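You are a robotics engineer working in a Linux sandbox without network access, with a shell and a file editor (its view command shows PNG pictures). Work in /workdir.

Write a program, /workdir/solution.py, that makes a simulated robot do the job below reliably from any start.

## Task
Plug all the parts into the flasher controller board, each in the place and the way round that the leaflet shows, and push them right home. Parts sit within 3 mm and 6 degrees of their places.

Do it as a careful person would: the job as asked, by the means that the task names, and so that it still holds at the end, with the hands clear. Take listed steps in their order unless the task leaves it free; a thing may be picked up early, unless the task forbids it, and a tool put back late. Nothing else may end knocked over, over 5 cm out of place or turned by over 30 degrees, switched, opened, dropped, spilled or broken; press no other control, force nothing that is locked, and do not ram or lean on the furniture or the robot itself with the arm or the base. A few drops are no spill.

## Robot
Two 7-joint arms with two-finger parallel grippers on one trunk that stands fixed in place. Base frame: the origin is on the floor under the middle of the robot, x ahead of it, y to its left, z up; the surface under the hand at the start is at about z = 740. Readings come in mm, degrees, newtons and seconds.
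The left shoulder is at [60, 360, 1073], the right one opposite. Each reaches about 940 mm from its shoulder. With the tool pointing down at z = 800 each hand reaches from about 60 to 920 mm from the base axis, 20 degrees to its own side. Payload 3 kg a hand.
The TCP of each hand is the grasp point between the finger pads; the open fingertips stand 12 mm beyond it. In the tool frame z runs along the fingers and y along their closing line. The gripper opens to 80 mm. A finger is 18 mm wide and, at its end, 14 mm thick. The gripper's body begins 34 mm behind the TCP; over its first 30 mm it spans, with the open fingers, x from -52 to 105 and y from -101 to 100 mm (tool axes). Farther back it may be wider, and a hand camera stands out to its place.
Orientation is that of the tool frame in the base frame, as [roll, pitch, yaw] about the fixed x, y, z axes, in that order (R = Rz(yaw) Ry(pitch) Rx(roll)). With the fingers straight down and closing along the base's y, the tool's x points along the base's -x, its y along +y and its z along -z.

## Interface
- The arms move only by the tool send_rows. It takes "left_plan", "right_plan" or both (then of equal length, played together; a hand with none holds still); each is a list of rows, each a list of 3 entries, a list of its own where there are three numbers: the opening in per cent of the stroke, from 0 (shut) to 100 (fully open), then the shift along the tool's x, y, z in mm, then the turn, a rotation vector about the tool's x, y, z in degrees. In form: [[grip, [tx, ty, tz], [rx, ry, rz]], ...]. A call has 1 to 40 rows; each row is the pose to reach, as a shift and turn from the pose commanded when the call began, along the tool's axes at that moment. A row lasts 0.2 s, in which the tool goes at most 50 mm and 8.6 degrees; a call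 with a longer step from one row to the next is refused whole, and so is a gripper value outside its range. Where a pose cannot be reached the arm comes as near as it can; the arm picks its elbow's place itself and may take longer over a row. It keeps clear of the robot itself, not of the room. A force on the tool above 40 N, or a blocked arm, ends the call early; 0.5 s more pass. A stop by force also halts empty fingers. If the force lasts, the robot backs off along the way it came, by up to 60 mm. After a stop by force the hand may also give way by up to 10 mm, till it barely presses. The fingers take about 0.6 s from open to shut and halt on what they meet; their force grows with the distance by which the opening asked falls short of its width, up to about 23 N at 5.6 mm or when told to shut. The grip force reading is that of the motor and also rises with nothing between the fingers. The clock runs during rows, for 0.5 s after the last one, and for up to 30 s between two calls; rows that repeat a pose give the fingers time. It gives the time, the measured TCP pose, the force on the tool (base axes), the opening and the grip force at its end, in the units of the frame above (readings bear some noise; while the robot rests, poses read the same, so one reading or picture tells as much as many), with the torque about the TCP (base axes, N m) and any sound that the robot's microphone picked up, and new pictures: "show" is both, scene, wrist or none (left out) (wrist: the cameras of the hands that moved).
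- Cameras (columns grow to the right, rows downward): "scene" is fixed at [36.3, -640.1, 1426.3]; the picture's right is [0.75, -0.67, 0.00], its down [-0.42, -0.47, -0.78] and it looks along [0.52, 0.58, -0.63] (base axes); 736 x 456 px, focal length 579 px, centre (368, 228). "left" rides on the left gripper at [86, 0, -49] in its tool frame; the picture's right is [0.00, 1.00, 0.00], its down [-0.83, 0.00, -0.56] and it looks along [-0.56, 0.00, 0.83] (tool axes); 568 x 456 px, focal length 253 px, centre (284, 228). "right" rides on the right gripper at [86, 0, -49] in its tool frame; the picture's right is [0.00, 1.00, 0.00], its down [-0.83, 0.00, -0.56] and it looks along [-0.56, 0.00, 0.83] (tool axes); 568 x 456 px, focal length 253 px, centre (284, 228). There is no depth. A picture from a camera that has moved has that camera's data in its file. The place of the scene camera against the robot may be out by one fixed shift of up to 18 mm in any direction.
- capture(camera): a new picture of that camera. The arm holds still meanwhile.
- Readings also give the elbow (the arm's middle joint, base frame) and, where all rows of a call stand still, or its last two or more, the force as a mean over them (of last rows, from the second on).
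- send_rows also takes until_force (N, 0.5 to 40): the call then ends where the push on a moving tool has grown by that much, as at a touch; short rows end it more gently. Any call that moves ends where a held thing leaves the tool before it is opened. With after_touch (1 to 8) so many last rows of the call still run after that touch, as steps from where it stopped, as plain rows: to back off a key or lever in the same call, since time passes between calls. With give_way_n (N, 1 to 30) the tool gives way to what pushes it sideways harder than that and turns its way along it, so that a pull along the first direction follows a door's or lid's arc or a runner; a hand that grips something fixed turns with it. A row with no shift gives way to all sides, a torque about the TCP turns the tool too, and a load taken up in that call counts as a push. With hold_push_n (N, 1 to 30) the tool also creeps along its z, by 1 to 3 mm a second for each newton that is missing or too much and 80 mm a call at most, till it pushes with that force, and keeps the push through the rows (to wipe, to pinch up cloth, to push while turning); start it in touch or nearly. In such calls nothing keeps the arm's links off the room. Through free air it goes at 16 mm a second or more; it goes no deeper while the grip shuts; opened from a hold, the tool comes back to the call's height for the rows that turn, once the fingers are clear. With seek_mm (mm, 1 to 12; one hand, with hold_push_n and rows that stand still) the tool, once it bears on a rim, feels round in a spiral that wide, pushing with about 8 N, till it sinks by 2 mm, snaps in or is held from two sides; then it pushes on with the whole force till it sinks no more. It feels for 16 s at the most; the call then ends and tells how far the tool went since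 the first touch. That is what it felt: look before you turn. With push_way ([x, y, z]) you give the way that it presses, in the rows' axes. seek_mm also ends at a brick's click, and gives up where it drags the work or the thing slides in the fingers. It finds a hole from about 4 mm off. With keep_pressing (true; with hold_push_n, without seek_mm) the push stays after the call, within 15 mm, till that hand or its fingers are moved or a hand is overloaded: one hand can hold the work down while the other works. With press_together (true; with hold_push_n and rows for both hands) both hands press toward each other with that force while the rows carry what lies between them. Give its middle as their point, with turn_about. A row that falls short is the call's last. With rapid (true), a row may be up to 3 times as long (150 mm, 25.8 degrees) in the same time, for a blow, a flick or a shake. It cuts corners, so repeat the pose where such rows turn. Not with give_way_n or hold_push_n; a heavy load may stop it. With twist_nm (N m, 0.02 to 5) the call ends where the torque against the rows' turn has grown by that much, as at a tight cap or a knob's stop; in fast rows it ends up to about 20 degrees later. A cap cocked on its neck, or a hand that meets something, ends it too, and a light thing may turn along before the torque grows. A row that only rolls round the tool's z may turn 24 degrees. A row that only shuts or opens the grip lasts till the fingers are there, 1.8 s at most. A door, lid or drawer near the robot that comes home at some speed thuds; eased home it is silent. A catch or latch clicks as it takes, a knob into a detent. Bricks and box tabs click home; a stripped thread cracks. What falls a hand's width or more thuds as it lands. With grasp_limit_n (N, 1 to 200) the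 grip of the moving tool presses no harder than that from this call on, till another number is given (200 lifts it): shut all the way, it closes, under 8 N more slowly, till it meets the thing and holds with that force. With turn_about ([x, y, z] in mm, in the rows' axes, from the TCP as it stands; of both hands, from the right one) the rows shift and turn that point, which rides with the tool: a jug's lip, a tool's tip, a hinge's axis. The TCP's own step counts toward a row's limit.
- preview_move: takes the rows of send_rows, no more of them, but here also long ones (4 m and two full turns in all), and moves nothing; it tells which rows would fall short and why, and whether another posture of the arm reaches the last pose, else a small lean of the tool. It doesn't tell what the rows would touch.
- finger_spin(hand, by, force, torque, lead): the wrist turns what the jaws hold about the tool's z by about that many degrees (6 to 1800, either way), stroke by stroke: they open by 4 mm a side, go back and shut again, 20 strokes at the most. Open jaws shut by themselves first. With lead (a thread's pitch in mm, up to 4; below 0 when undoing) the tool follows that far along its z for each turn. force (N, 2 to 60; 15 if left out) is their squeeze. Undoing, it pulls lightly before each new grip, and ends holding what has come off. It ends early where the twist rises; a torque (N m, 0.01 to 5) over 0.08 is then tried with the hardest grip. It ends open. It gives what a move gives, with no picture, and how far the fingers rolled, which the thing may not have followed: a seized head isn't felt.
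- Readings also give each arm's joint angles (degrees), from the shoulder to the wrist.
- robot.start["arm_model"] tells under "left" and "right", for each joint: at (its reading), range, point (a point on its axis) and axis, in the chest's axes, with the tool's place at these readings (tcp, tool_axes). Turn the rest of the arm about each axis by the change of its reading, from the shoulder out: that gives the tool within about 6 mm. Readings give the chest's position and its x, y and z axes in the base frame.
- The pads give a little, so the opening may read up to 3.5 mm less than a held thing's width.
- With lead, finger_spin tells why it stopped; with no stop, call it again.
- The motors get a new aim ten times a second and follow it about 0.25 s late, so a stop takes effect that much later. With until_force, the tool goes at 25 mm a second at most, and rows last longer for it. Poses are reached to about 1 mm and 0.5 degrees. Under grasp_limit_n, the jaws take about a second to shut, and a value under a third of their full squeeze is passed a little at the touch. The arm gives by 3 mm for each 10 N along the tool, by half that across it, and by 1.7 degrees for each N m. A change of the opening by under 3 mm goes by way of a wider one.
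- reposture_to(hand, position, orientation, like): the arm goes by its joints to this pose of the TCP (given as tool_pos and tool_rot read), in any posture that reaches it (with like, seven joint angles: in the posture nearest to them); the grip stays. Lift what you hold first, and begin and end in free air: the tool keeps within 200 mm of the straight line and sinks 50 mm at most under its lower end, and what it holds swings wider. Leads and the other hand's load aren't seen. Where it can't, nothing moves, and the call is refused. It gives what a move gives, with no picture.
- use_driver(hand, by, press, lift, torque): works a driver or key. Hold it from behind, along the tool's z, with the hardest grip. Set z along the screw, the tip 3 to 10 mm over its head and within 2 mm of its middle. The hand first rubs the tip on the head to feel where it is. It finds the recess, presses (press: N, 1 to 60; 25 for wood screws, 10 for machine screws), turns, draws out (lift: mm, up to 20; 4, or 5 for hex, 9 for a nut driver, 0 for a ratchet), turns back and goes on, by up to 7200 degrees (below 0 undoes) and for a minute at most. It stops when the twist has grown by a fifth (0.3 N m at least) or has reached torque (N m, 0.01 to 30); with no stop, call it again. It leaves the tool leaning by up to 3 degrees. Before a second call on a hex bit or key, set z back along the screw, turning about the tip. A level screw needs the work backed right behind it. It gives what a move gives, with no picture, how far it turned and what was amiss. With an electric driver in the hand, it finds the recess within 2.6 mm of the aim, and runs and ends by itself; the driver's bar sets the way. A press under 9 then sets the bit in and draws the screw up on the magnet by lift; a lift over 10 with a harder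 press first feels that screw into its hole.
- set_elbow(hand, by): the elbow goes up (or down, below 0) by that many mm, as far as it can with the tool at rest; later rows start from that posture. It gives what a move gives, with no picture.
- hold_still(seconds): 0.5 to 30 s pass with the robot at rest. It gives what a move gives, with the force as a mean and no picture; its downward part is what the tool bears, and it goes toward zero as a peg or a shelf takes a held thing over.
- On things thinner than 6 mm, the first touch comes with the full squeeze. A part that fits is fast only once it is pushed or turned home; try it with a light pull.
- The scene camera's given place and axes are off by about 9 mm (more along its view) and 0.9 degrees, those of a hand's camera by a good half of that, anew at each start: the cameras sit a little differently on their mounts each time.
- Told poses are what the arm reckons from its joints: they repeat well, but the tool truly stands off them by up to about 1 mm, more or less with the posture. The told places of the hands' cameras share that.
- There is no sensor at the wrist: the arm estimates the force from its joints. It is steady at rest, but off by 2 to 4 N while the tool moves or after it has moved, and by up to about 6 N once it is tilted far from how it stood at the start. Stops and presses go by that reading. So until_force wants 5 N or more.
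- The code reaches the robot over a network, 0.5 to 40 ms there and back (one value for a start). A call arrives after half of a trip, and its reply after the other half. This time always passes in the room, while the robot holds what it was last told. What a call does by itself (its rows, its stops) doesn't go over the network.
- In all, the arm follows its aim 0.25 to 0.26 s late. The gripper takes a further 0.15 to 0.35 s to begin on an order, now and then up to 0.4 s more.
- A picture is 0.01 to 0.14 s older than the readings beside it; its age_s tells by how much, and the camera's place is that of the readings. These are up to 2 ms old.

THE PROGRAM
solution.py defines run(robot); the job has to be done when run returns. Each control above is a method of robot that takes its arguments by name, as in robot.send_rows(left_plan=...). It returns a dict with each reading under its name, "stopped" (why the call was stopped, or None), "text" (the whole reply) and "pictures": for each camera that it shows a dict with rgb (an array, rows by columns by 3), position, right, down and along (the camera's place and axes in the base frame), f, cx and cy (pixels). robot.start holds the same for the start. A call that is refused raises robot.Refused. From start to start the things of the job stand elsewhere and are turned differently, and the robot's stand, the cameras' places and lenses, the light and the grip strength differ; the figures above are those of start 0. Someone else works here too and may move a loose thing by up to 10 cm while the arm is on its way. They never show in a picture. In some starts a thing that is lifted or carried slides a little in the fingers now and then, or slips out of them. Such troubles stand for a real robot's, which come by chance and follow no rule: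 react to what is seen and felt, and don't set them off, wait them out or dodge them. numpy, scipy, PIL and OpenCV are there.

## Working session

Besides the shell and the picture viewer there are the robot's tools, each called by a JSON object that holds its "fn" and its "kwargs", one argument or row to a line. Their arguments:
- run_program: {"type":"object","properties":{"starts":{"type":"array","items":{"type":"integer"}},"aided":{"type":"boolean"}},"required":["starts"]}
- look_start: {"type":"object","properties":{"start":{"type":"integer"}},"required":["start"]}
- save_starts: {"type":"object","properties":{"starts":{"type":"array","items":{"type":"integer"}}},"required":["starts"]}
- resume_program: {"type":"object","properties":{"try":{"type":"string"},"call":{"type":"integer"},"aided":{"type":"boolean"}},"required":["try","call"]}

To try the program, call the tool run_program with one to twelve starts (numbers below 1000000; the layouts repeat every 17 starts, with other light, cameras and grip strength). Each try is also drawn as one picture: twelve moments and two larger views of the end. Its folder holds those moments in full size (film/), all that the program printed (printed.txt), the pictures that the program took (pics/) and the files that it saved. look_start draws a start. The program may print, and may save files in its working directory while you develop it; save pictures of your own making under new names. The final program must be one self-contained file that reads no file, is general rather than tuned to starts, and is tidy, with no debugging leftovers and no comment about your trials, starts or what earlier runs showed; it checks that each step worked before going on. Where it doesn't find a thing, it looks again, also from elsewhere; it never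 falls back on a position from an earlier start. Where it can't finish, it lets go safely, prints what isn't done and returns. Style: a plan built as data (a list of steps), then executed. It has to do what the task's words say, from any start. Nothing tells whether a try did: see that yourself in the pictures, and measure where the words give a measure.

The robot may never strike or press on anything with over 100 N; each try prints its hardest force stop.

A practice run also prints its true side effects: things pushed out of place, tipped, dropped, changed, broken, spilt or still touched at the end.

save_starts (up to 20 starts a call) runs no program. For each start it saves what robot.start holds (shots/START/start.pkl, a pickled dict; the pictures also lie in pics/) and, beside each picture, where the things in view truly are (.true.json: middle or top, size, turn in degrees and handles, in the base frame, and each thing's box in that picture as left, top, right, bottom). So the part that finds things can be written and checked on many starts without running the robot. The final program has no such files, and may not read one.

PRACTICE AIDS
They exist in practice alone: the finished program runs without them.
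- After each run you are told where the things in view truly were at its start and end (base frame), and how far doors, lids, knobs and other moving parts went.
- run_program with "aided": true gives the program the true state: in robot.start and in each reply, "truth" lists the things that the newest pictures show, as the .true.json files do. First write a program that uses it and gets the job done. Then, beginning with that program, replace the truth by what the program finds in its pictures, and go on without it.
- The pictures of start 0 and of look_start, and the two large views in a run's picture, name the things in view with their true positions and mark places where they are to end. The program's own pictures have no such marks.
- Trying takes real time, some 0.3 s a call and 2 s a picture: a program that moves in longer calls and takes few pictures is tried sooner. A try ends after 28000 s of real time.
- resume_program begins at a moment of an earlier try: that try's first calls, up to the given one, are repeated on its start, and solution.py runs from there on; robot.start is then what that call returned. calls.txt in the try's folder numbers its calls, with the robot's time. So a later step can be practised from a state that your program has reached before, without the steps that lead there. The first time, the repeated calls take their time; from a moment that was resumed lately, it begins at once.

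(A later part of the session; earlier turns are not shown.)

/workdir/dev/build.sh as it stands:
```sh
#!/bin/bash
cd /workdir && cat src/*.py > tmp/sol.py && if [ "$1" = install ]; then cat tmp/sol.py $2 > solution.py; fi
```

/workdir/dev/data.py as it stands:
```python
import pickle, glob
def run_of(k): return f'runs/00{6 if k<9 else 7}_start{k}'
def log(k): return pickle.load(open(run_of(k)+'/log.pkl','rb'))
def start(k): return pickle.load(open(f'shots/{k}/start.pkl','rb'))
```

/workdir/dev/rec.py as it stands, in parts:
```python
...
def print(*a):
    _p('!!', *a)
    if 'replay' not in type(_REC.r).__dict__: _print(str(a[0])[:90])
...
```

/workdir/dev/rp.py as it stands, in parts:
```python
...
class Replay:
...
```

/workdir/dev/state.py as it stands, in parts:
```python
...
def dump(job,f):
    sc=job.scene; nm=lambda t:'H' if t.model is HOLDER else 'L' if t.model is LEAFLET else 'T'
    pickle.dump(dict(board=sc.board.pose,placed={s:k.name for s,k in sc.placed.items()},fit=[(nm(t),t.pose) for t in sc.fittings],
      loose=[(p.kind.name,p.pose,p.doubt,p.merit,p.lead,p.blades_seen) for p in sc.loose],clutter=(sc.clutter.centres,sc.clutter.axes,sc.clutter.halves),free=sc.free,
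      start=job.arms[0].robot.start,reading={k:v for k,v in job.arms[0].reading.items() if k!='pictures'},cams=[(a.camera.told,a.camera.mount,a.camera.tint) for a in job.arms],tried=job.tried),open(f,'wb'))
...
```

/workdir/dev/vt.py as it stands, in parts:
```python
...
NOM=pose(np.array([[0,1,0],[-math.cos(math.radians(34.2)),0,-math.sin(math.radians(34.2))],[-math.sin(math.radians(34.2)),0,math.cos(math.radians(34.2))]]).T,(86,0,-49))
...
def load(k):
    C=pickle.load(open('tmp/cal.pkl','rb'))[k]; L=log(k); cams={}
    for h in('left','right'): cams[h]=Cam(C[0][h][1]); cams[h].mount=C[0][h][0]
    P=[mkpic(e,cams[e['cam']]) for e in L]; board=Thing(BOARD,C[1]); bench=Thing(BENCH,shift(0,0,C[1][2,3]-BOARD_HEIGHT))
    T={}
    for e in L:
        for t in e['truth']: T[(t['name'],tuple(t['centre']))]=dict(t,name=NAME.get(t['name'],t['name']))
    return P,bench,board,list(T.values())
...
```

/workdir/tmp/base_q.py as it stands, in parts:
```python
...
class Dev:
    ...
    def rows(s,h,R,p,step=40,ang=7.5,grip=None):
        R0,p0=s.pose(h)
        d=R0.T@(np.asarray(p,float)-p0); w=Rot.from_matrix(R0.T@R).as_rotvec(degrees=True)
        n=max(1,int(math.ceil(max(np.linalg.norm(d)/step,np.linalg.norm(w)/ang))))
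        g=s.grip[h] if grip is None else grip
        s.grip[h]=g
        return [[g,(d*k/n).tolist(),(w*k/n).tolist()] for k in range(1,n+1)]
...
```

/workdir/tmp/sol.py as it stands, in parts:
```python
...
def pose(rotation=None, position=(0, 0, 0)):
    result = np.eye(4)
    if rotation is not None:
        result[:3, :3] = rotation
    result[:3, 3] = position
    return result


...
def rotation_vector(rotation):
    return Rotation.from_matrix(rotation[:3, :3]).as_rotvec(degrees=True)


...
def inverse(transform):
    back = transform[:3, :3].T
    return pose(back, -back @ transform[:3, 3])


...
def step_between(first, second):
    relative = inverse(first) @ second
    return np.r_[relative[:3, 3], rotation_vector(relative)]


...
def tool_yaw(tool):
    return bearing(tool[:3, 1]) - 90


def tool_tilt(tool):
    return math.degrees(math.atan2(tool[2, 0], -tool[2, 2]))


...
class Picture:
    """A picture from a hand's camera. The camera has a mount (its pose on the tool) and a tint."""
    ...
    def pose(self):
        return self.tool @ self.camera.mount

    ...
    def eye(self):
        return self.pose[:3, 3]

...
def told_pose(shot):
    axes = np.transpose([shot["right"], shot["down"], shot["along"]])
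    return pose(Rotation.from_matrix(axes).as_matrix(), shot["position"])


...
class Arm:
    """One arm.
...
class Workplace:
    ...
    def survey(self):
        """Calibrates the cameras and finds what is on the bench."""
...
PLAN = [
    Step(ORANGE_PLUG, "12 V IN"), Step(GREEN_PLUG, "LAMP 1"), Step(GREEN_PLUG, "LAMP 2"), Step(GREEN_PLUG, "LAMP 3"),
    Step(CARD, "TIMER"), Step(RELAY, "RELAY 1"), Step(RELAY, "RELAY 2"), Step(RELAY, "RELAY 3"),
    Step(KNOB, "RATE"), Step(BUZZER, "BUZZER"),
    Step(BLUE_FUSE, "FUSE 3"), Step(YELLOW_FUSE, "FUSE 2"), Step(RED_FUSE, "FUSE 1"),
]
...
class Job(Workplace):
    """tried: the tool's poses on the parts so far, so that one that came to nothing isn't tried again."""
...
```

{"fn": "run_program", "kwargs": {
  "starts": [3010,3008,207,208],
  "aided": true
}}

```text
start 3010: the program ran to its end; ended at 1455 s after 815 calls; force stops 0; side effects: none; picture: runs/022_start3010/film.png
truly, at the start (base frame, mm): relay middle [536.0, 143.0, 758.0], turned 13.0 degrees; red fuse middle [815.0, 203.0, 742.0], turned -3.0 degrees; green terminal plug middle [518.0, 274.0, 751.0], turned -13.0 degrees; relay middle [782.0, -22.0, 758.0], turned -133.0 degrees; yellow fuse middle [686.0, -141.0, 742.0], turned -167.0 degrees; green terminal plug middle [770.0, 185.0, 751.0], turned -62.0 degrees; relay middle [564.0, -295.0, 758.0], turned -110.0 degrees; blue fuse middle [838.0, 84.0, 742.0], turned -100.0 degrees; green terminal plug middle [832.0, -60.0, 751.0], turned 100.0 degrees; orange terminal plug middle [667.0, -230.0, 760.0], turned 95.0 degrees; timer card middle [709.0, -226.0, 769.0], turned -85.0 degrees; buzzer middle [489.0, 8.0, 752.0], turned 72.0 degrees; black knob middle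 [786.0, -193.0, 749.0], turned -72.0 degrees; blue lead middle [523.0, -463.0, 742.0]; parts holder middle [665.0, -207.0, 748.0], turned -85.0 degrees; yellow lead middle [623.0, -463.0, 742.0]
truly, at the end (base frame, mm): relay middle [685.0, 110.0, 786.0], turned -90.0 degrees; red fuse middle [643.0, 109.0, 779.0], turned 90.0 degrees; green terminal plug middle [727.0, 26.0, 779.0], turned -90.0 degrees; relay middle [685.0, 68.0, 786.0], turned -89.0 degrees; yellow fuse middle [643.0, 67.0, 779.0], turned 90.0 degrees; green terminal plug middle [727.0, 110.0, 779.0], turned -90.0 degrees; relay middle [685.0, 26.0, 786.0], turned -89.0 degrees; blue fuse middle [515.0, 128.0, 742.0], turned 1.0 degrees; green terminal plug middle [727.0, 68.0, 779.0], turned -91.0 degrees; orange terminal plug middle [727.0, -68.0, 780.0], turned -90.0 degrees; timer card middle [685.0, -42.0, 789.0], turned -90.0 degrees; buzzer middle [645.0, -20.0, 780.0], turned 92.0 degrees; black knob middle [645.0, -72.0, 783.0], turned -69.0 degrees; blue lead middle [523.0, -463.0, 742.0]; parts holder middle [665.0, -207.0, 748.0], turned -85.0 degrees; yellow lead middle [623.0, -463.0, 742.0]
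blue fuse into FUSE 3: it doesn't go in
blue fuse into FUSE 3: it doesn't go in
blue fuse into FUSE 3: it doesn't go in
blue fuse into FUSE 3: it doesn't go in
red fuse into FUSE 1: it doesn't go in
red fuse into FUSE 1: it doesn't go in
red fuse into FUSE 1: it doesn't go in
Not done: blue fuse into FUSE 3

start 3008: the program ran to its end; ended at 1383 s after 742 calls; force stops 4, the hardest at 40 N; side effects: none; picture: runs/022_start3008/film.png
truly, at the start (base frame, mm): relay middle [677.0, 159.0, 758.0], turned 32.0 degrees; red fuse middle [449.0, 64.0, 742.0], turned 29.0 degrees; green terminal plug middle [506.0, 207.0, 751.0], turned 165.0 degrees; relay middle [514.0, 45.0, 758.0], turned -165.0 degrees; yellow fuse middle [529.0, -267.0, 742.0], turned 75.0 degrees; green terminal plug middle [772.0, 202.0, 751.0], turned 68.0 degrees; relay middle [753.0, -124.0, 758.0], turned 130.0 degrees; blue fuse middle [509.0, 137.0, 742.0], turned -25.0 degrees; green terminal plug middle [708.0, -57.0, 757.0], turned 101.0 degrees; orange terminal plug middle [750.0, -13.0, 751.0], turned 26.0 degrees; timer card middle [686.0, -223.0, 769.0], turned -84.0 degrees; buzzer middle [519.0, -175.0, 752.0], turned -29.0 degrees; black knob middle [491.0, -59.0, 749.0], turned -102.0 degrees; parts holder middle [633.0, 232.0, 748.0], turned -90.0 degrees; parts holder middle [642.0, -204.0, 748.0], turned -84.0 degrees; blue lead middle [473.0, -463.0, 742.0]
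truly, at the end (base frame, mm): relay middle [635.0, 110.0, 786.0], turned -90.0 degrees; red fuse middle [593.0, 110.0, 779.0], turned -90.0 degrees; green terminal plug middle [677.0, 26.0, 779.0], turned -90.0 degrees; relay middle [635.0, 68.0, 786.0], turned -90.0 degrees; yellow fuse middle [593.0, 68.0, 779.0], turned 90.0 degrees; green terminal plug middle [677.0, 110.0, 779.0], turned -90.0 degrees; relay middle [635.0, 26.0, 786.0], turned -90.0 degrees; blue fuse middle [593.0, 26.0, 779.0], turned 90.0 degrees; green terminal plug middle [677.0, 68.0, 780.0], turned -91.0 degrees; orange terminal plug middle [677.0, -68.0, 779.0], turned -90.0 degrees; timer card middle [636.0, -42.0, 789.0], turned -91.0 degrees; buzzer middle [595.0, -20.0, 780.0], turned -88.0 degrees; black knob middle [595.0, -72.0, 783.0], turned -96.0 degrees; parts holder middle [633.0, 232.0, 748.0], turned -90.0 degrees; parts holder middle [646.0, -204.0, 748.0], turned -84.0 degrees; blue lead middle [473.0, -463.0, 742.0]
timer card into TIMER: it doesn't go in
timer card into TIMER: it doesn't go in
relay into RELAY 3: the right arm was held up: stopped in row 2 (right hand): the held thi
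red fuse into FUSE 1: it slipped out of the fingers
red fuse into FUSE 1: it doesn't go in
red fuse into FUSE 1: it doesn't go in
red fuse into FUSE 1: it doesn't go in
All the parts are plugged in.

start 207: the program ran to its end; ended at 1772 s after 960 calls; force stops 0; side effects: none; picture: runs/022_start207/film.png
truly, at the start (base frame, mm): relay middle [572.0, 69.0, 748.0], turned 83.0 degrees; red fuse middle [836.0, -46.0, 742.0], turned -16.0 degrees; green terminal plug middle [486.0, 127.0, 751.0], turned 90.0 degrees; relay middle [894.0, 117.0, 758.0], turned -12.0 degrees; yellow fuse middle [808.0, -92.0, 742.0], turned -81.0 degrees; green terminal plug middle [568.0, -24.0, 751.0], turned 160.0 degrees; relay middle [552.0, -80.0, 758.0], turned -96.0 degrees; blue fuse middle [554.0, -134.0, 742.0], turned 62.0 degrees; green terminal plug middle [799.0, -342.0, 751.0], turned 98.0 degrees; orange terminal plug middle [706.0, -408.0, 751.0], turned 75.0 degrees; timer card middle [715.0, -303.0, 769.0], turned -86.0 degrees; buzzer middle [621.0, -409.0, 752.0], turned -123.0 degrees; black knob middle [498.0, -395.0, 749.0], turned -122.0 degrees; blue lead middle [523.0, -562.0, 742.0]; yellow lead middle [623.0, -563.0, 742.0]; parts holder middle [672.0, -283.0, 748.0], turned -86.0 degrees
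truly, at the end (base frame, mm): relay middle [685.0, -32.0, 786.0], turned -90.0 degrees; red fuse middle [643.0, 10.0, 779.0], turned 90.0 degrees; green terminal plug middle [727.0, -32.0, 779.0], turned -90.0 degrees; relay middle [685.0, -74.0, 786.0], turned -90.0 degrees; yellow fuse middle [643.0, -32.0, 780.0], turned 90.0 degrees; green terminal plug middle [727.0, 10.0, 779.0], turned -90.0 degrees; relay middle [685.0, 10.0, 786.0], turned -90.0 degrees; blue fuse middle [643.0, -74.0, 780.0], turned 90.0 degrees; green terminal plug middle [727.0, -74.0, 780.0], turned -90.0 degrees; orange terminal plug middle [727.0, -168.0, 780.0], turned -89.0 degrees; timer card middle [758.0, -140.0, 757.0], turned -90.0 degrees; buzzer middle [645.0, -120.0, 780.0], turned -90.0 degrees; black knob middle [645.0, -172.0, 783.0], turned -127.0 degrees; blue lead middle [523.0, -562.0, 742.0]; yellow lead middle [623.0, -563.0, 742.0]; parts holder middle [673.0, -283.0, 748.0], turned -86.0 degrees
timer card into TIMER: the right arm was held up: stopped in row 6 (right hand): the held 
timer card into TIMER: it isn't where it was
timer card into TIMER: it doesn't sit right
timer card into TIMER: it doesn't go in
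timer card into TIMER: it isn't where it was
timer card into TIMER: it slipped out of the fingers
timer card into TIMER: the part is nowhere to be seen
timer card into TIMER: the part is nowhere to be seen
timer card into TIMER: the part is nowhere to be seen
Not done: timer card into TIMER

start 208: the program ran to its end; ended at 789 s after 421 calls; force stops 0; side effects: none; picture: runs/022_start208/film.png
truly, at the start (base frame, mm): relay middle [736.0, 175.0, 758.0], turned 56.0 degrees; red fuse middle [420.0, 192.0, 742.0], turned 5.0 degrees; green terminal plug middle [593.0, 362.0, 760.0], turned -89.0 degrees; relay middle [723.0, 357.0, 758.0], turned -176.0 degrees; yellow fuse middle [432.0, -52.0, 742.0], turned 60.0 degrees; green terminal plug middle [637.0, 317.0, 760.0], turned 1.0 degrees; relay middle [480.0, 137.0, 748.0], turned 91.0 degrees; blue fuse middle [454.0, 346.0, 742.0], turned 94.0 degrees; green terminal plug middle [717.0, -84.0, 751.0], turned -131.0 degrees; orange terminal plug middle [456.0, -118.0, 751.0], turned -170.0 degrees; timer card middle [656.0, -132.0, 769.0], turned -87.0 degrees; buzzer middle [715.0, 3.0, 752.0], turned 162.0 degrees; black knob middle [405.0, 77.0, 749.0], turned 93.0 degrees; parts holder middle [593.0, 339.0, 748.0], turned -89.0 degrees; parts holder middle [614.0, -111.0, 748.0], turned -87.0 degrees; yellow lead middle [523.0, -363.0, 742.0]
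truly, at the end (base frame, mm): relay middle [585.0, 210.0, 786.0], turned -90.0 degrees; red fuse middle [543.0, 210.0, 779.0], turned 90.0 degrees; green terminal plug middle [627.0, 168.0, 779.0], turned -90.0 degrees; relay middle [585.0, 126.0, 786.0], turned -90.0 degrees; yellow fuse middle [543.0, 168.0, 779.0], turned -90.0 degrees; green terminal plug middle [627.0, 210.0, 779.0], turned -90.0 degrees; relay middle [585.0, 168.0, 786.0], turned -90.0 degrees; blue fuse middle [543.0, 126.0, 780.0], turned 90.0 degrees; green terminal plug middle [627.0, 126.0, 780.0], turned -89.0 degrees; orange terminal plug middle [627.0, 32.0, 779.0], turned -90.0 degrees; timer card middle [586.0, 58.0, 789.0], turned -90.0 degrees; buzzer middle [545.0, 80.0, 780.0], turned 92.0 degrees; black knob middle [545.0, 28.0, 783.0], turned 91.0 degrees; parts holder middle [593.0, 339.0, 748.0], turned -89.0 degrees; parts holder middle [614.0, -111.0, 748.0], turned -87.0 degrees; yellow lead middle [523.0, -363.0, 742.0]
green plug into LAMP 3: it isn't where it was
yellow fuse into FUSE 2: it slipped out of the fingers
red fuse into FUSE 1: it doesn't go in
All the parts are plugged in.
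```

```bash
cd /workdir; cut -c1-150 runs/022_start3010/log.txt | grep -v "look \[" | head -130
```

```text
[31]   looked 14 False doubts 0 missing [] last ('timer card', array([ 709., -226.,  769.]), np.float64(0.74))
[31] stock 13 0.89 0.89 0.88 0.88 0.88 0.86 0.85 0.81 0.80 0.77 0.77 0.74 0.74 []
[31] 12 V IN [ 668. -230.  762.] up 1.0 r>(-85,-0|-270,1 w14+4)
[42]   held [ 0.2 -0.9  0.8] [-0.1  1.   0.1] true [1.1 0.8 2. ]
[45]   push True off [0.8 1.9 0.3] snap seek
[48]   seat True [ 1.1 -0.2  1.2  0.2 -0.1  0.9] merit 0.73 calls 1
[48] LAMP 1 [770. 185. 752.] up 1.0 l>(-62,-0|-90,-0 w14+9)
[59]   held [-0.2  0.1 -0.3] [0.1 0.9 0.1] true [0.9 0.2 1.2]
[62]   push True off [ 0.1 -0.3 -0.8] snap 
[66]   seat True [-0.5 -0.   0.8 -1.3 -0.5  0.4] merit 0.68 calls 1
[66] LAMP 2 [833. -60. 752.] up 1.0 r~(-170,15|0,15 w16+9)
[78]   held [ 0.2  0.4 -0.9] [-0.2  4.9  0. ] true [ 0.8 -0.9  0.5]
[84] LAMP 2 [533. -65. 752.] up 1.0 l>(-0,-0|0,-0 w16+9)
[95]   held [-0.2  0.  -0.3] [0.  0.6 0.1] true [ 0.4 -0.2  0.9]
[98]   push True off [ 0.5 -0.1 -0.8] snap 
[102]   seat True [ 0.1 -0.2  0.8  1.5  0.5  0.2] merit 0.67 calls 1
[102] LAMP 3 [519. 274. 752.] up 1.0 l>(-12,-0|-90,0 w14+9)
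[112]   held [-0.4  0.2 -0.4] [-0.1 -1.  -0. ] true [ 0.9 -0.5  1.3]
[115]   push True off [-0.1 -0.6 -0.6] snap 
[119]   seat True [-0.4  0.   0.1 -0.4  0.3 -0.5] merit 0.68 calls 1
[119] TIMER [ 709. -226.  769.] up 1.0 r>(-264,-0|-270,1 w5+9)
[133]   held [-2.3 -1.  -1. ] [0.1 0.1 0. ] true [ 2.7  1.7 -1.1]
[136]   push True off [ 0.5  2.2 -1.1] snap 
[141]   seat True [ 0.5  0.   1.2  0.3 -0.1  0.5] merit 0.51 calls 3
[141] RELAY 1 [536. 143. 760.] up 1.0 l>(14,-0|-90,-1 w16+9)
[152]   held [-0.3  0.2 -0.3] [ 0.3  0.3 -0. ] true [ 1.2 -0.7  0.7]
[155]   push True off [-0.4 -0.7 -0.7] snap 
[158]   seat True [-1.6  0.2  0.2  0.5  1.9 -0.1] merit 0.70 calls 1
[158] RELAY 2 [783. -23. 759.] up 1.0 r>(47,-0|-270,1 w16+9)
[169]   held [-0.9 -0.9 -0. ] [-0.   0.9 -0. ] true [2.2 1.6 1.4]
[172]   push True off [ 1.1  1.9 -0.3] snap 
[176]   seat True [-0.5 -0.3 -0.1 -1.3  1.7  1.9] merit 0.76 calls 1
[176] RELAY 3 [ 564. -296.  759.] up 1.0 r>(70,-0|-270,0 w16+9)
[186]   held [-1.7 -0.9 -1.1] [-0.1  1.5  0. ] true [1.2 1.6 1. ]
[189]   push True off [0.9 1.1 0.2] snap 
[192]   seat True [-0.1  0.1 -0.  -0.1  0.8  0.7] merit 0.72 calls 1
[192] RATE [ 787. -193.  750.] up 1.0 r>(12,-0|15,0 w18+9)
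[202]   held [-0.8  0.  -1.4] [-0.1  0.3 -0. ] true [ 1.2 -0.8  0.7]
[204]   push True off [0.3 1.1 0.3] snap 
[207]   seat True [-0.7 -0.4  1.4  0.2  0.2  0. ] merit 0.93 calls 1
[232]   blades 70 True calls 25 [72.0]
[232] BUZZER [488.   7. 754.] up 1.0 r>(10,-0|30,0 w23+9)
[242]   held [-0.3  0.   0.4] [-0.  -0.6  0. ] true [-0.5 -0.5  1.8]
[245]   push True off [-1.   0.4  0.6] snap seek
[248]   seat True [-0.1  0.3  0.6  0.1  0.  -0. ] merit 1.02 calls 1
[248] FUSE 3 [839.  84. 743.] up 0.0 l~(-191,15|-90,15 w19+9)
[260]   held [0.2 0.2 0.4] [ 0.2 -1.3  0. ] true [ 0.9 -0.3  0.1]
[265] FUSE 3 [518. 126. 743.] up 0.0 r>(90,-30|-180,58 w19+9)
[277]   held [-1.2 -2.5 -1.3] [0.1 0.3 0.1] true [1.3 3.5 0.9]
[280]   push False off [0.8 0.7 4.6]  
[283]   held [ 0.1 -2.4  0. ] [0.1 0.4 0. ] true [1.3 6.2 0.5]
[286]   push False off [-1.2 -2.5 -1.6]  seek
[289]   held [ 0.5 -2.1  0.7] [0.1 0.4 0. ] true [0.6 7.9 0.2]
[292]   push False off [-0.   0.9  4.5]  
[293] !! blue fuse into FUSE 3: it doesn't go in
[298]   put back at [518. 120. 761.]
[334]   looked 14 False doubts 0 missing [] last ('red fuse', array([816., 204., 743.]), np.float64(0.82))
[334] stock 3 0.88 0.82 0.82 []
[334] FUSE 3 [517. 127. 743.] up 0.0 r>(-270,-30|-180,58 w19+9)
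[345]   held [-1.2 -2.2 -1.2] [0.2 0.1 0. ] true [1.6 3.  1.3]
[348]   push False off [0.6 1.  4.6]  
[351]   held [-0.1 -2.2 -0. ] [0.1 0.2 0. ] true [1.6 5.5 1.2]
[354]   push False off [-1.7 -3.  -1.7]  seek
[357]   held [ 0.1 -2.4 -0.1] [0.1 0.  0.1] true [1.2 7.8 1.7]
[360]   push False off [-0.3  0.7  4.8]  
[361] !! blue fuse into FUSE 3: it doesn't go in
[366]   put back at [517. 120. 757.]
[401]   looked 14 False doubts 0 missing [] last ('blue fuse', array([517., 127., 743.]), np.float64(0.79))
[401] stock 3 0.86 0.83 0.79 []
[401] FUSE 3 [517. 127. 743.] up 0.0 r>(89,-30|-180,58 w19+9)
[412]   held [-0.7 -2.3 -0.6] [0.  0.5 0. ] true [1.1 3.5 0.8]
[415]   push False off [-0.1  0.4  4.8]  
[418]   held [ 0.2 -2.3  0. ] [0.  0.8 0.1] true [0.9 5.9 0.1]
[421]   push False off [ 0.  -3.  -1.3]  seek
[424]   held [-0.3 -2.  -0.6] [0.  0.3 0.1] true [1.  7.4 1.7]
[427]   push False off [0.7 0.3 4.9]  
[428] !! blue fuse into FUSE 3: it doesn't go in
[433]   put back at [516. 120. 757.]
[468]   looked 14 False doubts 0 missing [] last ('red fuse', array([816., 204., 743.]), np.float64(0.82))
[468] stock 3 0.84 0.84 0.82 []
[468] FUSE 3 [516. 128. 743.] up 0.0 r>(90,-30|-180,58 w19+9)
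[479]   held [-0.8 -2.3 -0.5] [0.  0.6 0.1] true [0.4 3.6 0.6]
[482]   push False off [1.2 1.  4.9]  
[485]   held [-0.  -2.   0.1] [0.  0.6 0.1] true [1.4 5.2 0.8]
[488]   push False off [ 4.1 -3.2 -0.1]  seek
[491]   held [-0.6 -2.2 -0.4] [0.  0.4 0.1] true [1.2 7.2 0.3]
[494]   push False off [-0.4  0.5  4.2]  
[495] !! blue fuse into FUSE 3: it doesn't go in
[500]   put back at [516. 120. 757.]
[535]   looked 14 False doubts 0 missing [] last ('red fuse', array([816., 204., 743.]), np.float64(0.81))
[535] stock 2 0.87 0.81 []
[535] FUSE 2 [ 687. -142.  743.] up 0.0 r~(-257,-0|0,-0 w19+9)
[546]   held [-0.   0.3 -0.2] [ 0.   1.6 -0. ] true [-0.9 -1.4  1.2]
[552] FUSE 2 [519. -83. 743.] up 0.0 r>(1,42|0,-45 w19+9)
[563]   held [-0.2 -0.   0. ] [-0.2 -0.6  0.1] true [-1.6  0.3  0.7]
[566]   push True off [-1.2  0.2 -2.2] snap 
[570]   seat True [ 0.1  1.   0.5 -2.7  0.7  0.3] merit 0.74 calls 1
[570] FUSE 1 [816. 204. 743.] up 0.0 l~(-94,-0|-90,0 w19+9)
[582]   held [-0.3 -0.1 -0.5] [ 0.1 -0.9  0.1] true [0.5 0.2 0.4]
[588] FUSE 1 [534. 207. 743.] up 0.0 r>(89,-30|-180,58 w19+9)
[600]   held [-0.9 -2.2 -1.2] [0.1 0.2 0. ] true [2.5 2.2 1.3]
[603]   push False off [0.8 0.9 4.3]  
[606]   held [-0.2 -2.1  0.2] [0.1 0.4 0.1] true [1.6 4.7 0.8]
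[609]   push False off [-1.5 -3.  -1.6]  seek
[612]   held [-0.2 -2.1  0.1] [0.1 0.2 0. ] true [2.1 6.8 0.2]
[615]   push False off [-0.3  1.   3.9]  
[616] !! red fuse into FUSE 1: it doesn't go in
[621]   put back at [534. 200. 757.]
[657]   looked 14 False doubts 0 missing [] last ('red fuse', array([533., 208., 743.]), np.float64(0.83))
[657] stock 1 0.83 []
[657] FUSE 1 [533. 208. 743.] up 0.0 r>(89,-30|-180,58 w19+9)
[668]   held [-0.9 -2.5 -1.1] [0.1 0.6 0. ] true [1.8 2.4 0.6]
[671]   push False off [0.1 0.5 3.8]  
[674]   held [ 0.2 -2.1 -0.1] [0.1 0.4 0. ] true [1.2 4.4 0.7]
[677]   push False off [ 6.2 -1.5  0.9]  seek
[680]   held [ 0.5 -2.   0.8] [0.  0.3 0.1] true [ 1.3  6.2 -0. ]
[683]   push False off [0.2 0.2 3.9]  
[684] !! red fuse into FUSE 1: it doesn't go in
[689]   put back at [534. 200. 757.]
[724]   looked 14 False doubts 0 missing [] last ('red fuse', array([533., 208., 743.]), np.float64(0.82))
[724] stock 1 0.82 []
[724] FUSE 1 [533. 208. 743.] up 0.0 r>(90,-30|-180,58 w19+9)
[735]   held [-0.7 -2.2 -0.8] [0.2 0.5 0. ] true [1.7 1.9 0.4]
[738]   push False off [0.5 1.1 4. ]  
[741]   held [-0.3 -2.2  0.1] [0.2 0.2 0. ] true [2.9 5.  0.6]
[744]   push False off [-1.5 -3.1 -1.4]  seek
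[747]   held [-0.3 -2.2  0.2] [ 0.1 -0.   0.1] true [2.5 6.9 1.2]
[750]   push False off [-0.2  1.   3.5]  
[751] !! red fuse into FUSE 1: it doesn't go in
[756]   put back at [533. 199. 757.]
```

```bash
cd /workdir; cat > dev/x1.py <<'EOF'
from vt import *
for run in sys.argv[1:]:
    log,_=pickle.load(open(f'runs/{run}/rec.pkl','rb'))
    rd=dict(log[0][2]); rows={'left':[],'right':[]}
    def tool(r,h): return pose(Rotation.from_euler('xyz',r[h+'_tool_rot'],degrees=True).as_matrix(),r[h+'_tool_pos'])
    m0={h:inverse(tool(rd,h))@told_pose(rd['pictures'][h]) for h in rows}
    print(run, 'capture keys', [list(e[2].keys()) for e in log if e[0]=='capture'][0][:8])
    for n,(nm,kw,r) in enumerate(log[1:],1):
        if isinstance(r,str): continue
        if nm=='capture':
            h=kw['camera']; T=tool(rd,h); P=told_pose(r['pictures'][h])@inverse(m0[h])
            rows[h].append((n,tool_yaw(T),tool_tilt(T),step_between(T,P),P[:3,3]-T[:3,3],T[:3,3]))
        else: rd.update(r)
    for h in rows:
        print(h, m0[h][:3,3])
        for n,y,t,s,b,p in rows[h][:70:2]: print(f'{n:4d} yaw {y:5.0f} tilt {t:4.0f}',s.round(2),'base',b.round(2),p.round())
EOF
python3 dev/x1.py 022_start3010
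```

```text
022_start3010 capture keys ['stopped', 'text', 'taken', 'truth', 'pictures']
left [ 86.    0.2 -48.9]
   2 yaw    -0 tilt   25 [-0.04 -0.12  0.26 -0.05 -0.01  0.  ] base [-0.07 -0.12 -0.25] [ 577.  260. 1119.]
   9 yaw     0 tilt   12 [-0.2   0.04  0.17 -0.01 -0.   -0.03] base [ 0.16  0.04 -0.21] [756. 316. 940.]
  13 yaw     0 tilt   34 [-0.14 -0.07  0.13 -0.05 -0.02 -0.07] base [ 0.04 -0.07 -0.19] [615. 156. 928.]
  17 yaw   -60 tilt   10 [-0.04  0.08  0.14 -0.05 -0.01 -0.09] base [ 0.07  0.02 -0.14] [660.  70. 874.]
  59 yaw   -89 tilt    0 [ 0.25 -0.15  0.04 -0.05 -0.01 -0.08] base [-0.15  0.25 -0.03] [728. 109. 851.]
  89 yaw    -0 tilt    0 [ 0.2   0.2   0.17 -0.03  0.01  0.01] base [-0.2   0.2  -0.17] [533. -66. 815.]
 102 yaw     0 tilt    0 [ 0.35  0.03  0.07  0.01 -0.02 -0.01] base [-0.35  0.03 -0.07] [728.  68. 842.]
 112 yaw   -90 tilt    0 [ 0.13 -0.22  0.12 -0.05 -0.05  0.01] base [-0.22  0.13 -0.12] [728.  26. 844.]
 146 yaw    14 tilt    0 [ 0.08 -0.05  0.2  -0.05 -0.03 -0.03] base [-0.07 -0.07 -0.2 ] [536. 144. 824.]
 158 yaw   -90 tilt   -1 [ 0.15 -0.33  0.2  -0.1  -0.03  0.01] base [-0.33  0.15 -0.2 ] [687. 111. 850.]
 214 yaw   -15 tilt  -30 [-0.14  0.09 -0.11 -0.04  0.03 -0.09] base [0.08 0.07 0.17] [489.   6. 768.]
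 219 yaw   -45 tilt  -30 [-0.14 -0.07 -0.09 -0.04 -0.01 -0.01] base [ 0.   -0.1   0.15] [488.   8. 769.]
 224 yaw   -75 tilt  -30 [ 0.27  0.01  0.14 -0.07 -0.04 -0.02] base [-0.03  0.17 -0.26] [488.   8. 770.]
 260 yaw   -90 tilt   15 [ 0.25 -0.25  0.16 -0.12 -0.02 -0.06] base [-0.25  0.28 -0.09] [518. 124. 806.]
 303 yaw     0 tilt   25 [ 0.2   0.14  0.01  0.03 -0.04 -0.06] base [-0.19  0.14  0.08] [ 577.  260. 1120.]
 312 yaw     0 tilt   12 [-0.25  0.29 -0.13 -0.01  0.04 -0.02] base [0.27 0.29 0.07] [757. 309. 944.]
 316 yaw     0 tilt   34 [ 0.24  0.05  0.07 -0.07  0.07  0.01] base [-0.24  0.05  0.07] [618. 149. 931.]
 320 yaw   -60 tilt   10 [ 0.37  0.06  0.23 -0.04 -0.02 -0.1 ] base [-0.14  0.38 -0.16] [662.  63. 876.]
 377 yaw    -0 tilt   34 [-0.13  0.08  0.33  0.01  0.05 -0.02] base [-0.08  0.08 -0.34] [618. 309. 931.]
 381 yaw     0 tilt   12 [ 0.03  0.1   0.33  0.01 -0.01 -0.02] base [-0.09  0.1  -0.31] [757. 159. 945.]
 385 yaw     0 tilt   25 [ 0.04  0.04 -0.1  -0.08  0.03  0.01] base [0.   0.04 0.1 ] [631.  10. 899.]
 437 yaw    -0 tilt   25 [-0.07 -0.01  0.23 -0.03 -0.02  0.  ] base [-0.03 -0.01 -0.24] [ 578.  259. 1119.]
 446 yaw    -0 tilt   12 [-0.04  0.13  0.02 -0.    0.01 -0.05] base [ 0.04  0.13 -0.03] [758. 309. 945.]
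 450 yaw    -0 tilt   34 [-0.04 -0.15  0.3  -0.05  0.06  0.02] base [-0.13 -0.15 -0.27] [617. 149. 931.]
 454 yaw   -60 tilt   10 [-0.05  0.02  0.27 -0.05  0.04 -0.07] base [ 0.02  0.01 -0.27] [661.  64. 878.]
 511 yaw    -0 tilt   34 [ 0.11 -0.04  0.03 -0.04 -0.02  0.  ] base [-0.11 -0.04  0.04] [618. 309. 932.]
 515 yaw    -0 tilt   12 [ 0.31  0.02 -0.06  0.02  0.02 -0.03] base [-0.29  0.02  0.13] [758. 160. 944.]
 519 yaw    -0 tilt   25 [-0.03  0.03 -0.01 -0.01  0.04 -0.07] base [ 0.03  0.03 -0.  ] [631.   9. 899.]
 575 yaw   -94 tilt   -0 [ 0.21 -0.09  0.19 -0.13  0.03 -0.06] base [-0.07  0.21 -0.19] [816. 200. 804.]
 588 yaw   -90 tilt    1 [ 0.33 -0.22  0.24 -0.12 -0.04 -0.04] base [-0.22  0.33 -0.23] [534. 203. 803.]
 633 yaw     0 tilt   34 [ 0.02  0.13  0.23 -0.09  0.   -0.03] base [-0.14  0.13 -0.18] [617. 309. 930.]
 637 yaw     0 tilt   12 [ 0.25  0.28  0.07 -0.03  0.03 -0.  ] base [-0.26  0.28 -0.02] [757. 160. 943.]
 641 yaw    -0 tilt   25 [ 0.07  0.04  0.25 -0.01  0.03 -0.03] base [-0.17  0.04 -0.2 ] [629.   9. 898.]
 693 yaw    -0 tilt   25 [ 0.    0.2   0.46 -0.02  0.05 -0.01] base [-0.2   0.21 -0.42] [ 577.  259. 1120.]
 702 yaw     0 tilt   12 [ 0.05  0.25  0.04 -0.04 -0.01  0.  ] base [-0.05  0.25 -0.03] [757. 310. 942.]
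right [ 86.01  -0.99 -49.05]
   4 yaw    -0 tilt   25 [ 0.07 -0.45 -0.23  0.06  0.06 -0.02] base [ 0.03 -0.45  0.24] [ 578. -259. 1119.]
  23 yaw     0 tilt   12 [-0.07 -0.42  0.03  0.04  0.03  0.01] base [ 0.06 -0.42 -0.05] [ 756. -263.  940.]
  27 yaw     0 tilt   34 [-0.26 -0.15  0.09 -0.02  0.02  0.06] base [ 0.16 -0.15 -0.22] [ 615. -104.  928.]
  31 yaw    60 tilt   10 [ 0.99  0.31  0.11 -0.04  0.07  0.01] base [-0.77 -0.7   0.07] [660. -19. 874.]
  42 yaw  -270 tilt    1 [ 1.25  0.89  0.1   0.    0.16 -0.05] base [-0.88 -1.25 -0.09] [727. -69. 845.]
  71 yaw  -170 tilt   15 [-0.04  2.05 -0.13 -0.07  0.07  0.03] base [ 0.27 -2.04  0.13] [832. -62. 813.]
  84 yaw     0 tilt   10 [-0.05 -0.12 -0.13  0.04  0.11 -0.05] base [ 0.07 -0.12  0.12] [534. -66. 814.]
 126 yaw  -225 tilt    0 [ 1.02  1.89 -0.19 -0.04  0.15 -0.03] base [-0.6  -2.07  0.18] [ 710. -226.  840.]
 139 yaw  -270 tilt    0 [0.94 1.07 0.1  0.06 0.1  0.  ] base [-1.07 -0.94 -0.09] [685. -43. 854.]
 163 yaw    47 tilt    0 [ 0.4   0.13  0.21  0.06  0.04 -0.01] base [-0.37 -0.2  -0.21] [782. -22. 822.]
 176 yaw  -270 tilt    0 [ 1.54  1.12  0.1  -0.04  0.1  -0.04] base [-1.11 -1.55 -0.1 ] [686.  69. 850.]
 186 yaw    90 tilt    1 [ 1.29  0.91 -0.38 -0.03  0.07 -0.02] base [-0.91 -1.28  0.41] [685.  27. 850.]
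 196 yaw    13 tilt    0 [ 0.29 -0.15 -0.06  0.05  0.02  0.04] base [-0.25 -0.21  0.06] [ 786. -193.  806.]
 207 yaw    15 tilt   -1 [ 0.23 -0.11 -0.13  0.06  0.06 -0.06] base [-0.19 -0.16  0.12] [644. -73. 841.]
 231 yaw    45 tilt  -30 [ 0.56  0.31 -0.4   0.09  0.08  0.01] base [-0.7  -0.27  0.06] [489.   9. 769.]
 242 yaw    30 tilt   -1 [ 0.59 -0.04 -0.25  0.05  0.04 -0.03] base [-0.5  -0.33  0.25] [646. -20. 842.]
 270 yaw    90 tilt  -30 [ 0.98  1.26 -0.67  0.02  0.15 -0.02] base [-1.27 -1.18  0.08] [518. 119. 806.]
 283 yaw  -180 tilt   59 [ 0.15  2.34  0.19 -0.12  0.09 -0.04] base [ 0.23 -2.34  0.03] [632.  23. 839.]
 307 yaw    -0 tilt   25 [ 0.05 -0.27 -0.22 -0.    0.07  0.04] base [ 0.05 -0.27  0.23] [ 577. -260. 1119.]
 326 yaw     0 tilt   12 [-0.13 -0.02 -0.08  0.02  0.1  -0.01] base [ 0.14 -0.02  0.05] [ 758. -272.  944.]
 330 yaw     0 tilt   34 [ 0.17 -0.28  0.03  0.    0.    0.06] base [-0.16 -0.28  0.07] [ 618. -112.  931.]
 334 yaw    60 tilt   10 [ 0.96  0.3   0.27  0.04  0.07 -0.03] base [-0.75 -0.71 -0.11] [662. -24. 877.]
 345 yaw  -180 tilt   59 [ 0.58  2.21  0.32 -0.11  0.07 -0.05] base [ 0.58 -2.21  0.32] [630.  27. 839.]
 357 yaw  -180 tilt   59 [ 0.11  2.35  0.37 -0.09  0.12 -0.06] base [ 0.37 -2.36 -0.08] [632.  21. 839.]
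 391 yaw    -0 tilt   34 [ 0.1   0.07  0.01  0.04 -0.02 -0.01] base [-0.09  0.07  0.05] [ 617. -271.  931.]
 395 yaw     0 tilt   12 [-0.09  0.04 -0.27 -0.03  0.09 -0.  ] base [0.14 0.04 0.25] [ 757. -120.  944.]
 399 yaw    -0 tilt   25 [ 0.31  0.06 -0.2  -0.02 -0.02  0.02] base [-0.19  0.06  0.31] [631.  29. 899.]
 405 yaw    89 tilt  -30 [ 0.75  1.1  -0.51  0.06  0.17  0.02] base [-1.12 -0.88  0.06] [516. 118. 806.]
 418 yaw  -180 tilt   58 [ 0.44  2.29  0.6  -0.07  0.11 -0.06] base [ 0.74 -2.29  0.07] [631.  23. 840.]
 441 yaw    -0 tilt   25 [ 0.02 -0.19 -0.12 -0.06  0.08  0.03] base [ 0.04 -0.19  0.12] [ 577. -260. 1120.]
 460 yaw    -0 tilt   12 [-0.02 -0.12 -0.13  0.05  0.06 -0.02] base [ 0.05 -0.12  0.13] [ 757. -270.  944.]
 464 yaw     0 tilt   34 [ 0.03 -0.2  -0.21 -0.02  0.03  0.04] base [ 0.09 -0.2   0.2 ] [ 617. -112.  931.]
 468 yaw    60 tilt   10 [ 1.21  0.05 -0.02  0.04  0.07  0.03] base [-0.63 -1.    0.23] [662. -25. 877.]
 479 yaw  -180 tilt   59 [ 0.41  2.23  0.06 -0.07  0.08 -0.05] base [ 0.27 -2.23  0.32] [631.  26. 840.]
 491 yaw  -180 tilt   58 [ 0.43  2.21 -0.01 -0.01  0.13 -0.1 ] base [ 0.22 -2.21  0.38] [631.  22. 840.]
```

```bash
cd /workdir; cat > dev/x2.py <<'EOF'
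from vt import *
import glob
def tool(r,h): return pose(Rotation.from_euler('xyz',r[h+'_tool_rot'],degrees=True).as_matrix(),r[h+'_tool_pos'])
for f in sorted(glob.glob('runs/019_*/rec.pkl')+glob.glob('runs/022_*/rec.pkl')):
    log,_=pickle.load(open(f,'rb'))
    rd=dict(log[0][2]); rows={h:[(tool(rd,h),told_pose(rd['pictures'][h]))] for h in ('left','right')}
    for n,(nm,kw,r) in enumerate(log[1:],1):
        if isinstance(r,str): continue
        if nm=='capture': h=kw['camera']; rows[h].append((tool(rd,h),told_pose(r['pictures'][h])))
        else: rd.update(r)
    for h,R in rows.items():
        A=np.vstack([np.c_[T[:3,:3],np.eye(3)] for T,C in R]); b=np.concatenate([C[:3,3]-T[:3,3] for T,C in R])
        x=np.linalg.lstsq(A,b,rcond=None)[0]; res=(b-A@x).reshape(-1,3)
        rot=np.array([rotation_vector(inverse(T)@C@inverse(NOM)) for T,C in R])
        print(f.split('/')[1][-9:],h[0],len(R),'mount',x[:3].round(1),'base',x[3:].round(2),'res',res.std(0).round(2),'rot',rot.mean(0).round(2),rot.std(0).round(2))
EOF
python3 dev/x2.py; python3 - <<'EOF'
import pickle
log,_=pickle.load(open('/workdir/runs/022_start3010/rec.pkl','rb'))
print({k:v for k,v in log[4][2].items() if k!='truth'})
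print(log[3][2]['text'])
EOF
```

```text
_start104 l 43 mount [ 86.    0.  -48.9] base [-0.13  0.01 -0.07] res [0.14 0.13 0.14] rot [-0.03 -0.01 -0.02] [0.04 0.05 0.03]
_start104 r 31 mount [ 86.   -0.  -48.9] base [ 0.74 -0.28  0.28] res [0.15 0.15 0.18] rot [-0.01 -0.04 -0.02] [0.05 0.05 0.05]
_start108 l 71 mount [ 86.   -0.  -48.9] base [-0.05  0.1  -0.01] res [0.15 0.2  0.16] rot [-0.04  0.01 -0.  ] [0.06 0.08 0.04]
_start108 r 27 mount [ 86.1  -0.  -48.9] base [ 0.25 -0.67  0.24] res [0.19 0.11 0.14] rot [-0.05 -0.06  0.  ] [0.06 0.06 0.04]
_start115 l 40 mount [ 86.    0.  -48.8] base [ 0.14 -0.02 -0.03] res [0.14 0.16 0.13] rot [-0.06 -0.05  0.08] [0.07 0.07 0.03]
_start115 r 31 mount [ 85.5  -0.1 -48.3] base [-0.98  0.21  0.32] res [0.15 0.18 0.17] rot [ 0.01 -0.04  0.08] [0.08 0.08 0.03]
_start116 l 27 mount [ 86.    0.  -48.9] base [-0.13 -0.   -0.04] res [0.14 0.17 0.15] rot [ 0.02 -0.01 -0.12] [0.05 0.03 0.03]
_start116 r 46 mount [ 86.    0.  -48.9] base [ 0.56 -0.74  0.28] res [0.14 0.16 0.17] rot [ 0.   -0.01 -0.1 ] [0.06 0.03 0.03]
_start117 l 35 mount [ 86.   -0.  -48.9] base [ 0.12 -0.04 -0.06] res [0.14 0.18 0.16] rot [-0.01 -0.01 -0.03] [0.04 0.04 0.03]
_start117 r 33 mount [ 86.    0.  -48.9] base [-0.57  0.53  0.24] res [0.15 0.14 0.17] rot [-0.02 -0.02 -0.03] [0.03 0.04 0.03]
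_start118 l 26 mount [ 86.   -0.  -48.9] base [ 0.04 -0.14 -0.04] res [0.13 0.17 0.14] rot [ 0.02 -0.05 -0.03] [0.08 0.09 0.04]
_start118 r 37 mount [ 86.   0. -49.] base [0.12 1.02 0.24] res [0.13 0.16 0.14] rot [ 0.03 -0.05 -0.03] [0.08 0.09 0.03]
_start119 l 36 mount [ 86.   -0.  -48.9] base [-0.01  0.1  -0.08] res [0.16 0.19 0.15] rot [-0.01  0.03  0.01] [0.06 0.05 0.03]
_start119 r 36 mount [ 86.    0.  -49.1] base [-0.41 -0.86  0.05] res [0.14 0.14 0.16] rot [-0.04 -0.05 -0.01] [0.05 0.06 0.04]
_start120 l 33 mount [ 85.9  -0.  -48.8] base [ 0.07  0.2  -0.03] res [0.19 0.13 0.17] rot [-0.01 -0.03  0.03] [0.04 0.03 0.03]
_start120 r 45 mount [ 85.9  -0.1 -48.8] base [-0.74 -0.73  0.34] res [0.16 0.17 0.16] rot [ 0.01 -0.02  0.03] [0.03 0.03 0.03]
_start123 l 39 mount [ 86.   -0.  -48.9] base [-0.11 -0.08 -0.07] res [0.16 0.16 0.17] rot [ 0.05 -0.04 -0.05] [0.05 0.05 0.03]
_start123 r 33 mount [ 86.    0.  -48.8] base [0.95 0.06 0.37] res [0.16 0.17 0.16] rot [ 0.02  0.01 -0.06] [0.05 0.06 0.03]
_start127 l 43 mount [ 86.1  -0.  -48.9] base [ 0.07 -0.13 -0.1 ] res [0.14 0.15 0.13] rot [0.01 0.01 0.06] [0.05 0.03 0.03]
_start127 r 26 mount [ 86.   -0.  -48.9] base [0.07 0.87 0.33] res [0.14 0.12 0.17] rot [-0.01 -0.02  0.05] [0.05 0.04 0.04]
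_start128 l 48 mount [ 86.    0.  -48.9] base [-0.18 -0.   -0.  ] res [0.16 0.14 0.17] rot [-0.   -0.04  0.04] [0.04 0.04 0.03]
_start128 r 27 mount [ 86.    0.  -48.9] base [ 0.87 -0.55  0.36] res [0.17 0.14 0.16] rot [ 0.02 -0.03  0.04] [0.04 0.04 0.03]
_start131 l 32 mount [ 86.   0. -49.] base [ 0.12  0.01 -0.12] res [0.16 0.14 0.14] rot [-0.01  0.02  0.03] [0.04 0.03 0.03]
_start131 r 35 mount [ 82.8   0.  -44.3] base [-0.78  0.07  0.26] res [0.16 0.15 0.15] rot [-0.01 -0.    0.03] [0.04 0.04 0.03]
_start207 l 133 mount [ 86.    0.  -48.9] base [-0.11 -0.13 -0.1 ] res [0.16 0.15 0.16] rot [ 0.05 -0.08  0.07] [0.07 0.05 0.04]
_start207 r 168 mount [ 86.  -0. -49.] base [0.83 0.35 0.16] res [0.17 0.17 0.16] rot [ 0.07 -0.02  0.07] [0.06 0.07 0.04]
_start208 l 42 mount [ 85.9   0.  -48.9] base [ 0.07 -0.1  -0.02] res [0.15 0.13 0.17] rot [-0.05 -0.02  0.01] [0.05 0.07 0.04]
_start208 r 58 mount [ 86.  -0. -49.] base [-0.18  0.77  0.25] res [0.15 0.15 0.17] rot [-0.02 -0.05  0.03] [0.06 0.06 0.04]
start3008 l 79 mount [ 86.   -0.  -48.9] base [-0.03 -0.17 -0.08] res [0.14 0.18 0.17] rot [-0.03 -0.05 -0.03] [0.04 0.05 0.03]
start3008 r 96 mount [ 86.  -0. -49.] base [0.46 0.97 0.24] res [0.17 0.15 0.18] rot [-0.01 -0.05 -0.02] [0.06 0.06 0.03]
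start3010 l 81 mount [ 86.    0.  -48.9] base [-0.11  0.18 -0.1 ] res [0.14 0.15 0.15] rot [ 0.01 -0.05  0.05] [0.04 0.03 0.03]
start3010 r 120 mount [ 86.   -0.  -48.8] base [ 0.08 -1.11  0.41] res [0.15 0.15 0.17] rot [ 0.01 -0.02  0.03] [0.05 0.04 0.04]
{'stopped': None, 'text': 'taken', 'taken': '', 'pictures': {'right': {'position': array([ 520.1, -260.7, 1199.7]), 'right': array([2.2e-03, 1.0e+00, 1.0e-04]), 'down': array([ 0.9865, -0.0021,  0.1638]), 'along': array([ 1.638e-01, -3.000e-04, -9.865e-01]), 'f': 252.8, 'cx': 284.0, 'cy': 228.0, 'age_s': 0.032}}}
time_s: 4.1
left_tool_pos: [577.0, 260.2, 1119.3]
left_tool_rot: [-179.8, -24.8, 179.7]
left_wrist_force: [-0.1, -1.4, -1.9]
left_wrist_torque: [0.06, 0.03, 0.0]
left_width: 80.0
left_grasp_force: 0.1
left_joint angles: [10.4, 10.8, -1.2, 94.9, 4.2, 98.9, 8.7]
left_elbow: [198.0, 336.1, 1368.1]
right_tool_pos: [577.5, -259.3, 1118.8]
right_tool_rot: [179.9, -24.8, 179.9]
right_wrist_force: [-0.4, 1.1, 1.1]
right_wrist_torque: [0.0, -0.16, 0.15]
right_width: 80.0
right_grasp_force: 0.1
right_joint angles: [10.1, 10.8, -0.9, 94.9, 4.2, 98.8, 9.0]
right_elbow: [199.0, -337.0, 1368.1]
chest position: [-0.0, 0.1, 1073.0]
chest axes: [[1.0, 0.0001, 0.0], [-0.0001, 1.0, -0.0001], [0.0, 0.0001, 1.0]]
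```

```bash
cd /workdir; cat > dev/x3.py <<'EOF'
# record sightings with pictures posed at the tool reading
from rp import *
out={}
class Done(BaseException): pass
def pic(self):
    shot = self.robot.capture(camera=self.name)["pictures"][self.name]
    p=Picture(shot, self.camera, self.tool, self.width); p.toldcam=told_pose(shot); p.hand_name=self.name; return p
sol.Arm.picture=pic
oc=sol.calibrate
for f in sorted(glob.glob('runs/018_*/rec.pkl')+glob.glob('runs/019_*/rec.pkl')+glob.glob('runs/022_*/rec.pkl')):
    run=f.split('/')[1]; cnt=[0]
    def cal(s):
        cnt[0]+=1
        if cnt[0]==2:
            out[run]=dict(s=[(p.hand_name,p.tool,p.toldcam,l,d) for p,l,d in s],cams={p.hand_name:(p.camera.told,p.camera.mount,p.camera.pad_point) for p,_,_ in s}); raise Done()
        return oc(s)
    sol.calibrate=cal
    R=Replay(run)
    try: Job(R,PLAN).survey()
    except Done: pass
    except Stop: print('stop',run); continue
    log=R.log
    def tool(r,h): return pose(Rotation.from_euler('xyz',r[h+'_tool_rot'],degrees=True).as_matrix(),r[h+'_tool_pos'])
    rd=dict(log[0][2]); rows={h:[(tool(rd,h),told_pose(rd['pictures'][h]))] for h in ('left','right')}; tb=None
    for n,(nm,kw,r) in enumerate(log[1:],1):
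        if isinstance(r,str): continue
        if nm=='capture':
            h=kw['camera']; rows[h].append((tool(rd,h),told_pose(r['pictures'][h])))
            tb=next((t for t in r.get('truth') or [] if 'board' in t['name']),tb)
        else: rd.update(r)
    out[run]['board']=tb; out[run]['delta']={}
    for h,Q in rows.items():
        A=np.vstack([np.c_[T[:3,:3],np.eye(3)] for T,C in Q]); b=np.concatenate([C[:3,3]-T[:3,3] for T,C in Q])
        out[run]['delta'][h]=np.linalg.lstsq(A,b,rcond=None)[0][3:]
    print(run,len(out[run]['s']),tb and tb['centre'],flush=True)
pickle.dump(out,open('tmp/sight.pkl','wb'))
EOF
cd dev; timeout 570 python3 x3.py | tr '\n' ';'
```

```text
018_start102 10 None;018_start103 10 None;018_start105 10 None;018_start106 10 None;018_start107 10 None;018_start109 7 None;018_start110 10 None;018_start111 10 None;018_start112 10 None;018_start113 10 None;018_start114 10 None;018_start130 10 None;019_start104 10 None;019_start108 10 None;019_start115 10 None;019_start116 10 None;019_start117 10 None;019_start118 10 None;019_start119 10 None;019_start120 10 None;019_start123 10 None;019_start127 10 None;019_start128 10 None;019_start131 10 None;022_start207 9 None;022_start208 10 None;022_start3008 10 None;022_start3010 10 None;
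```

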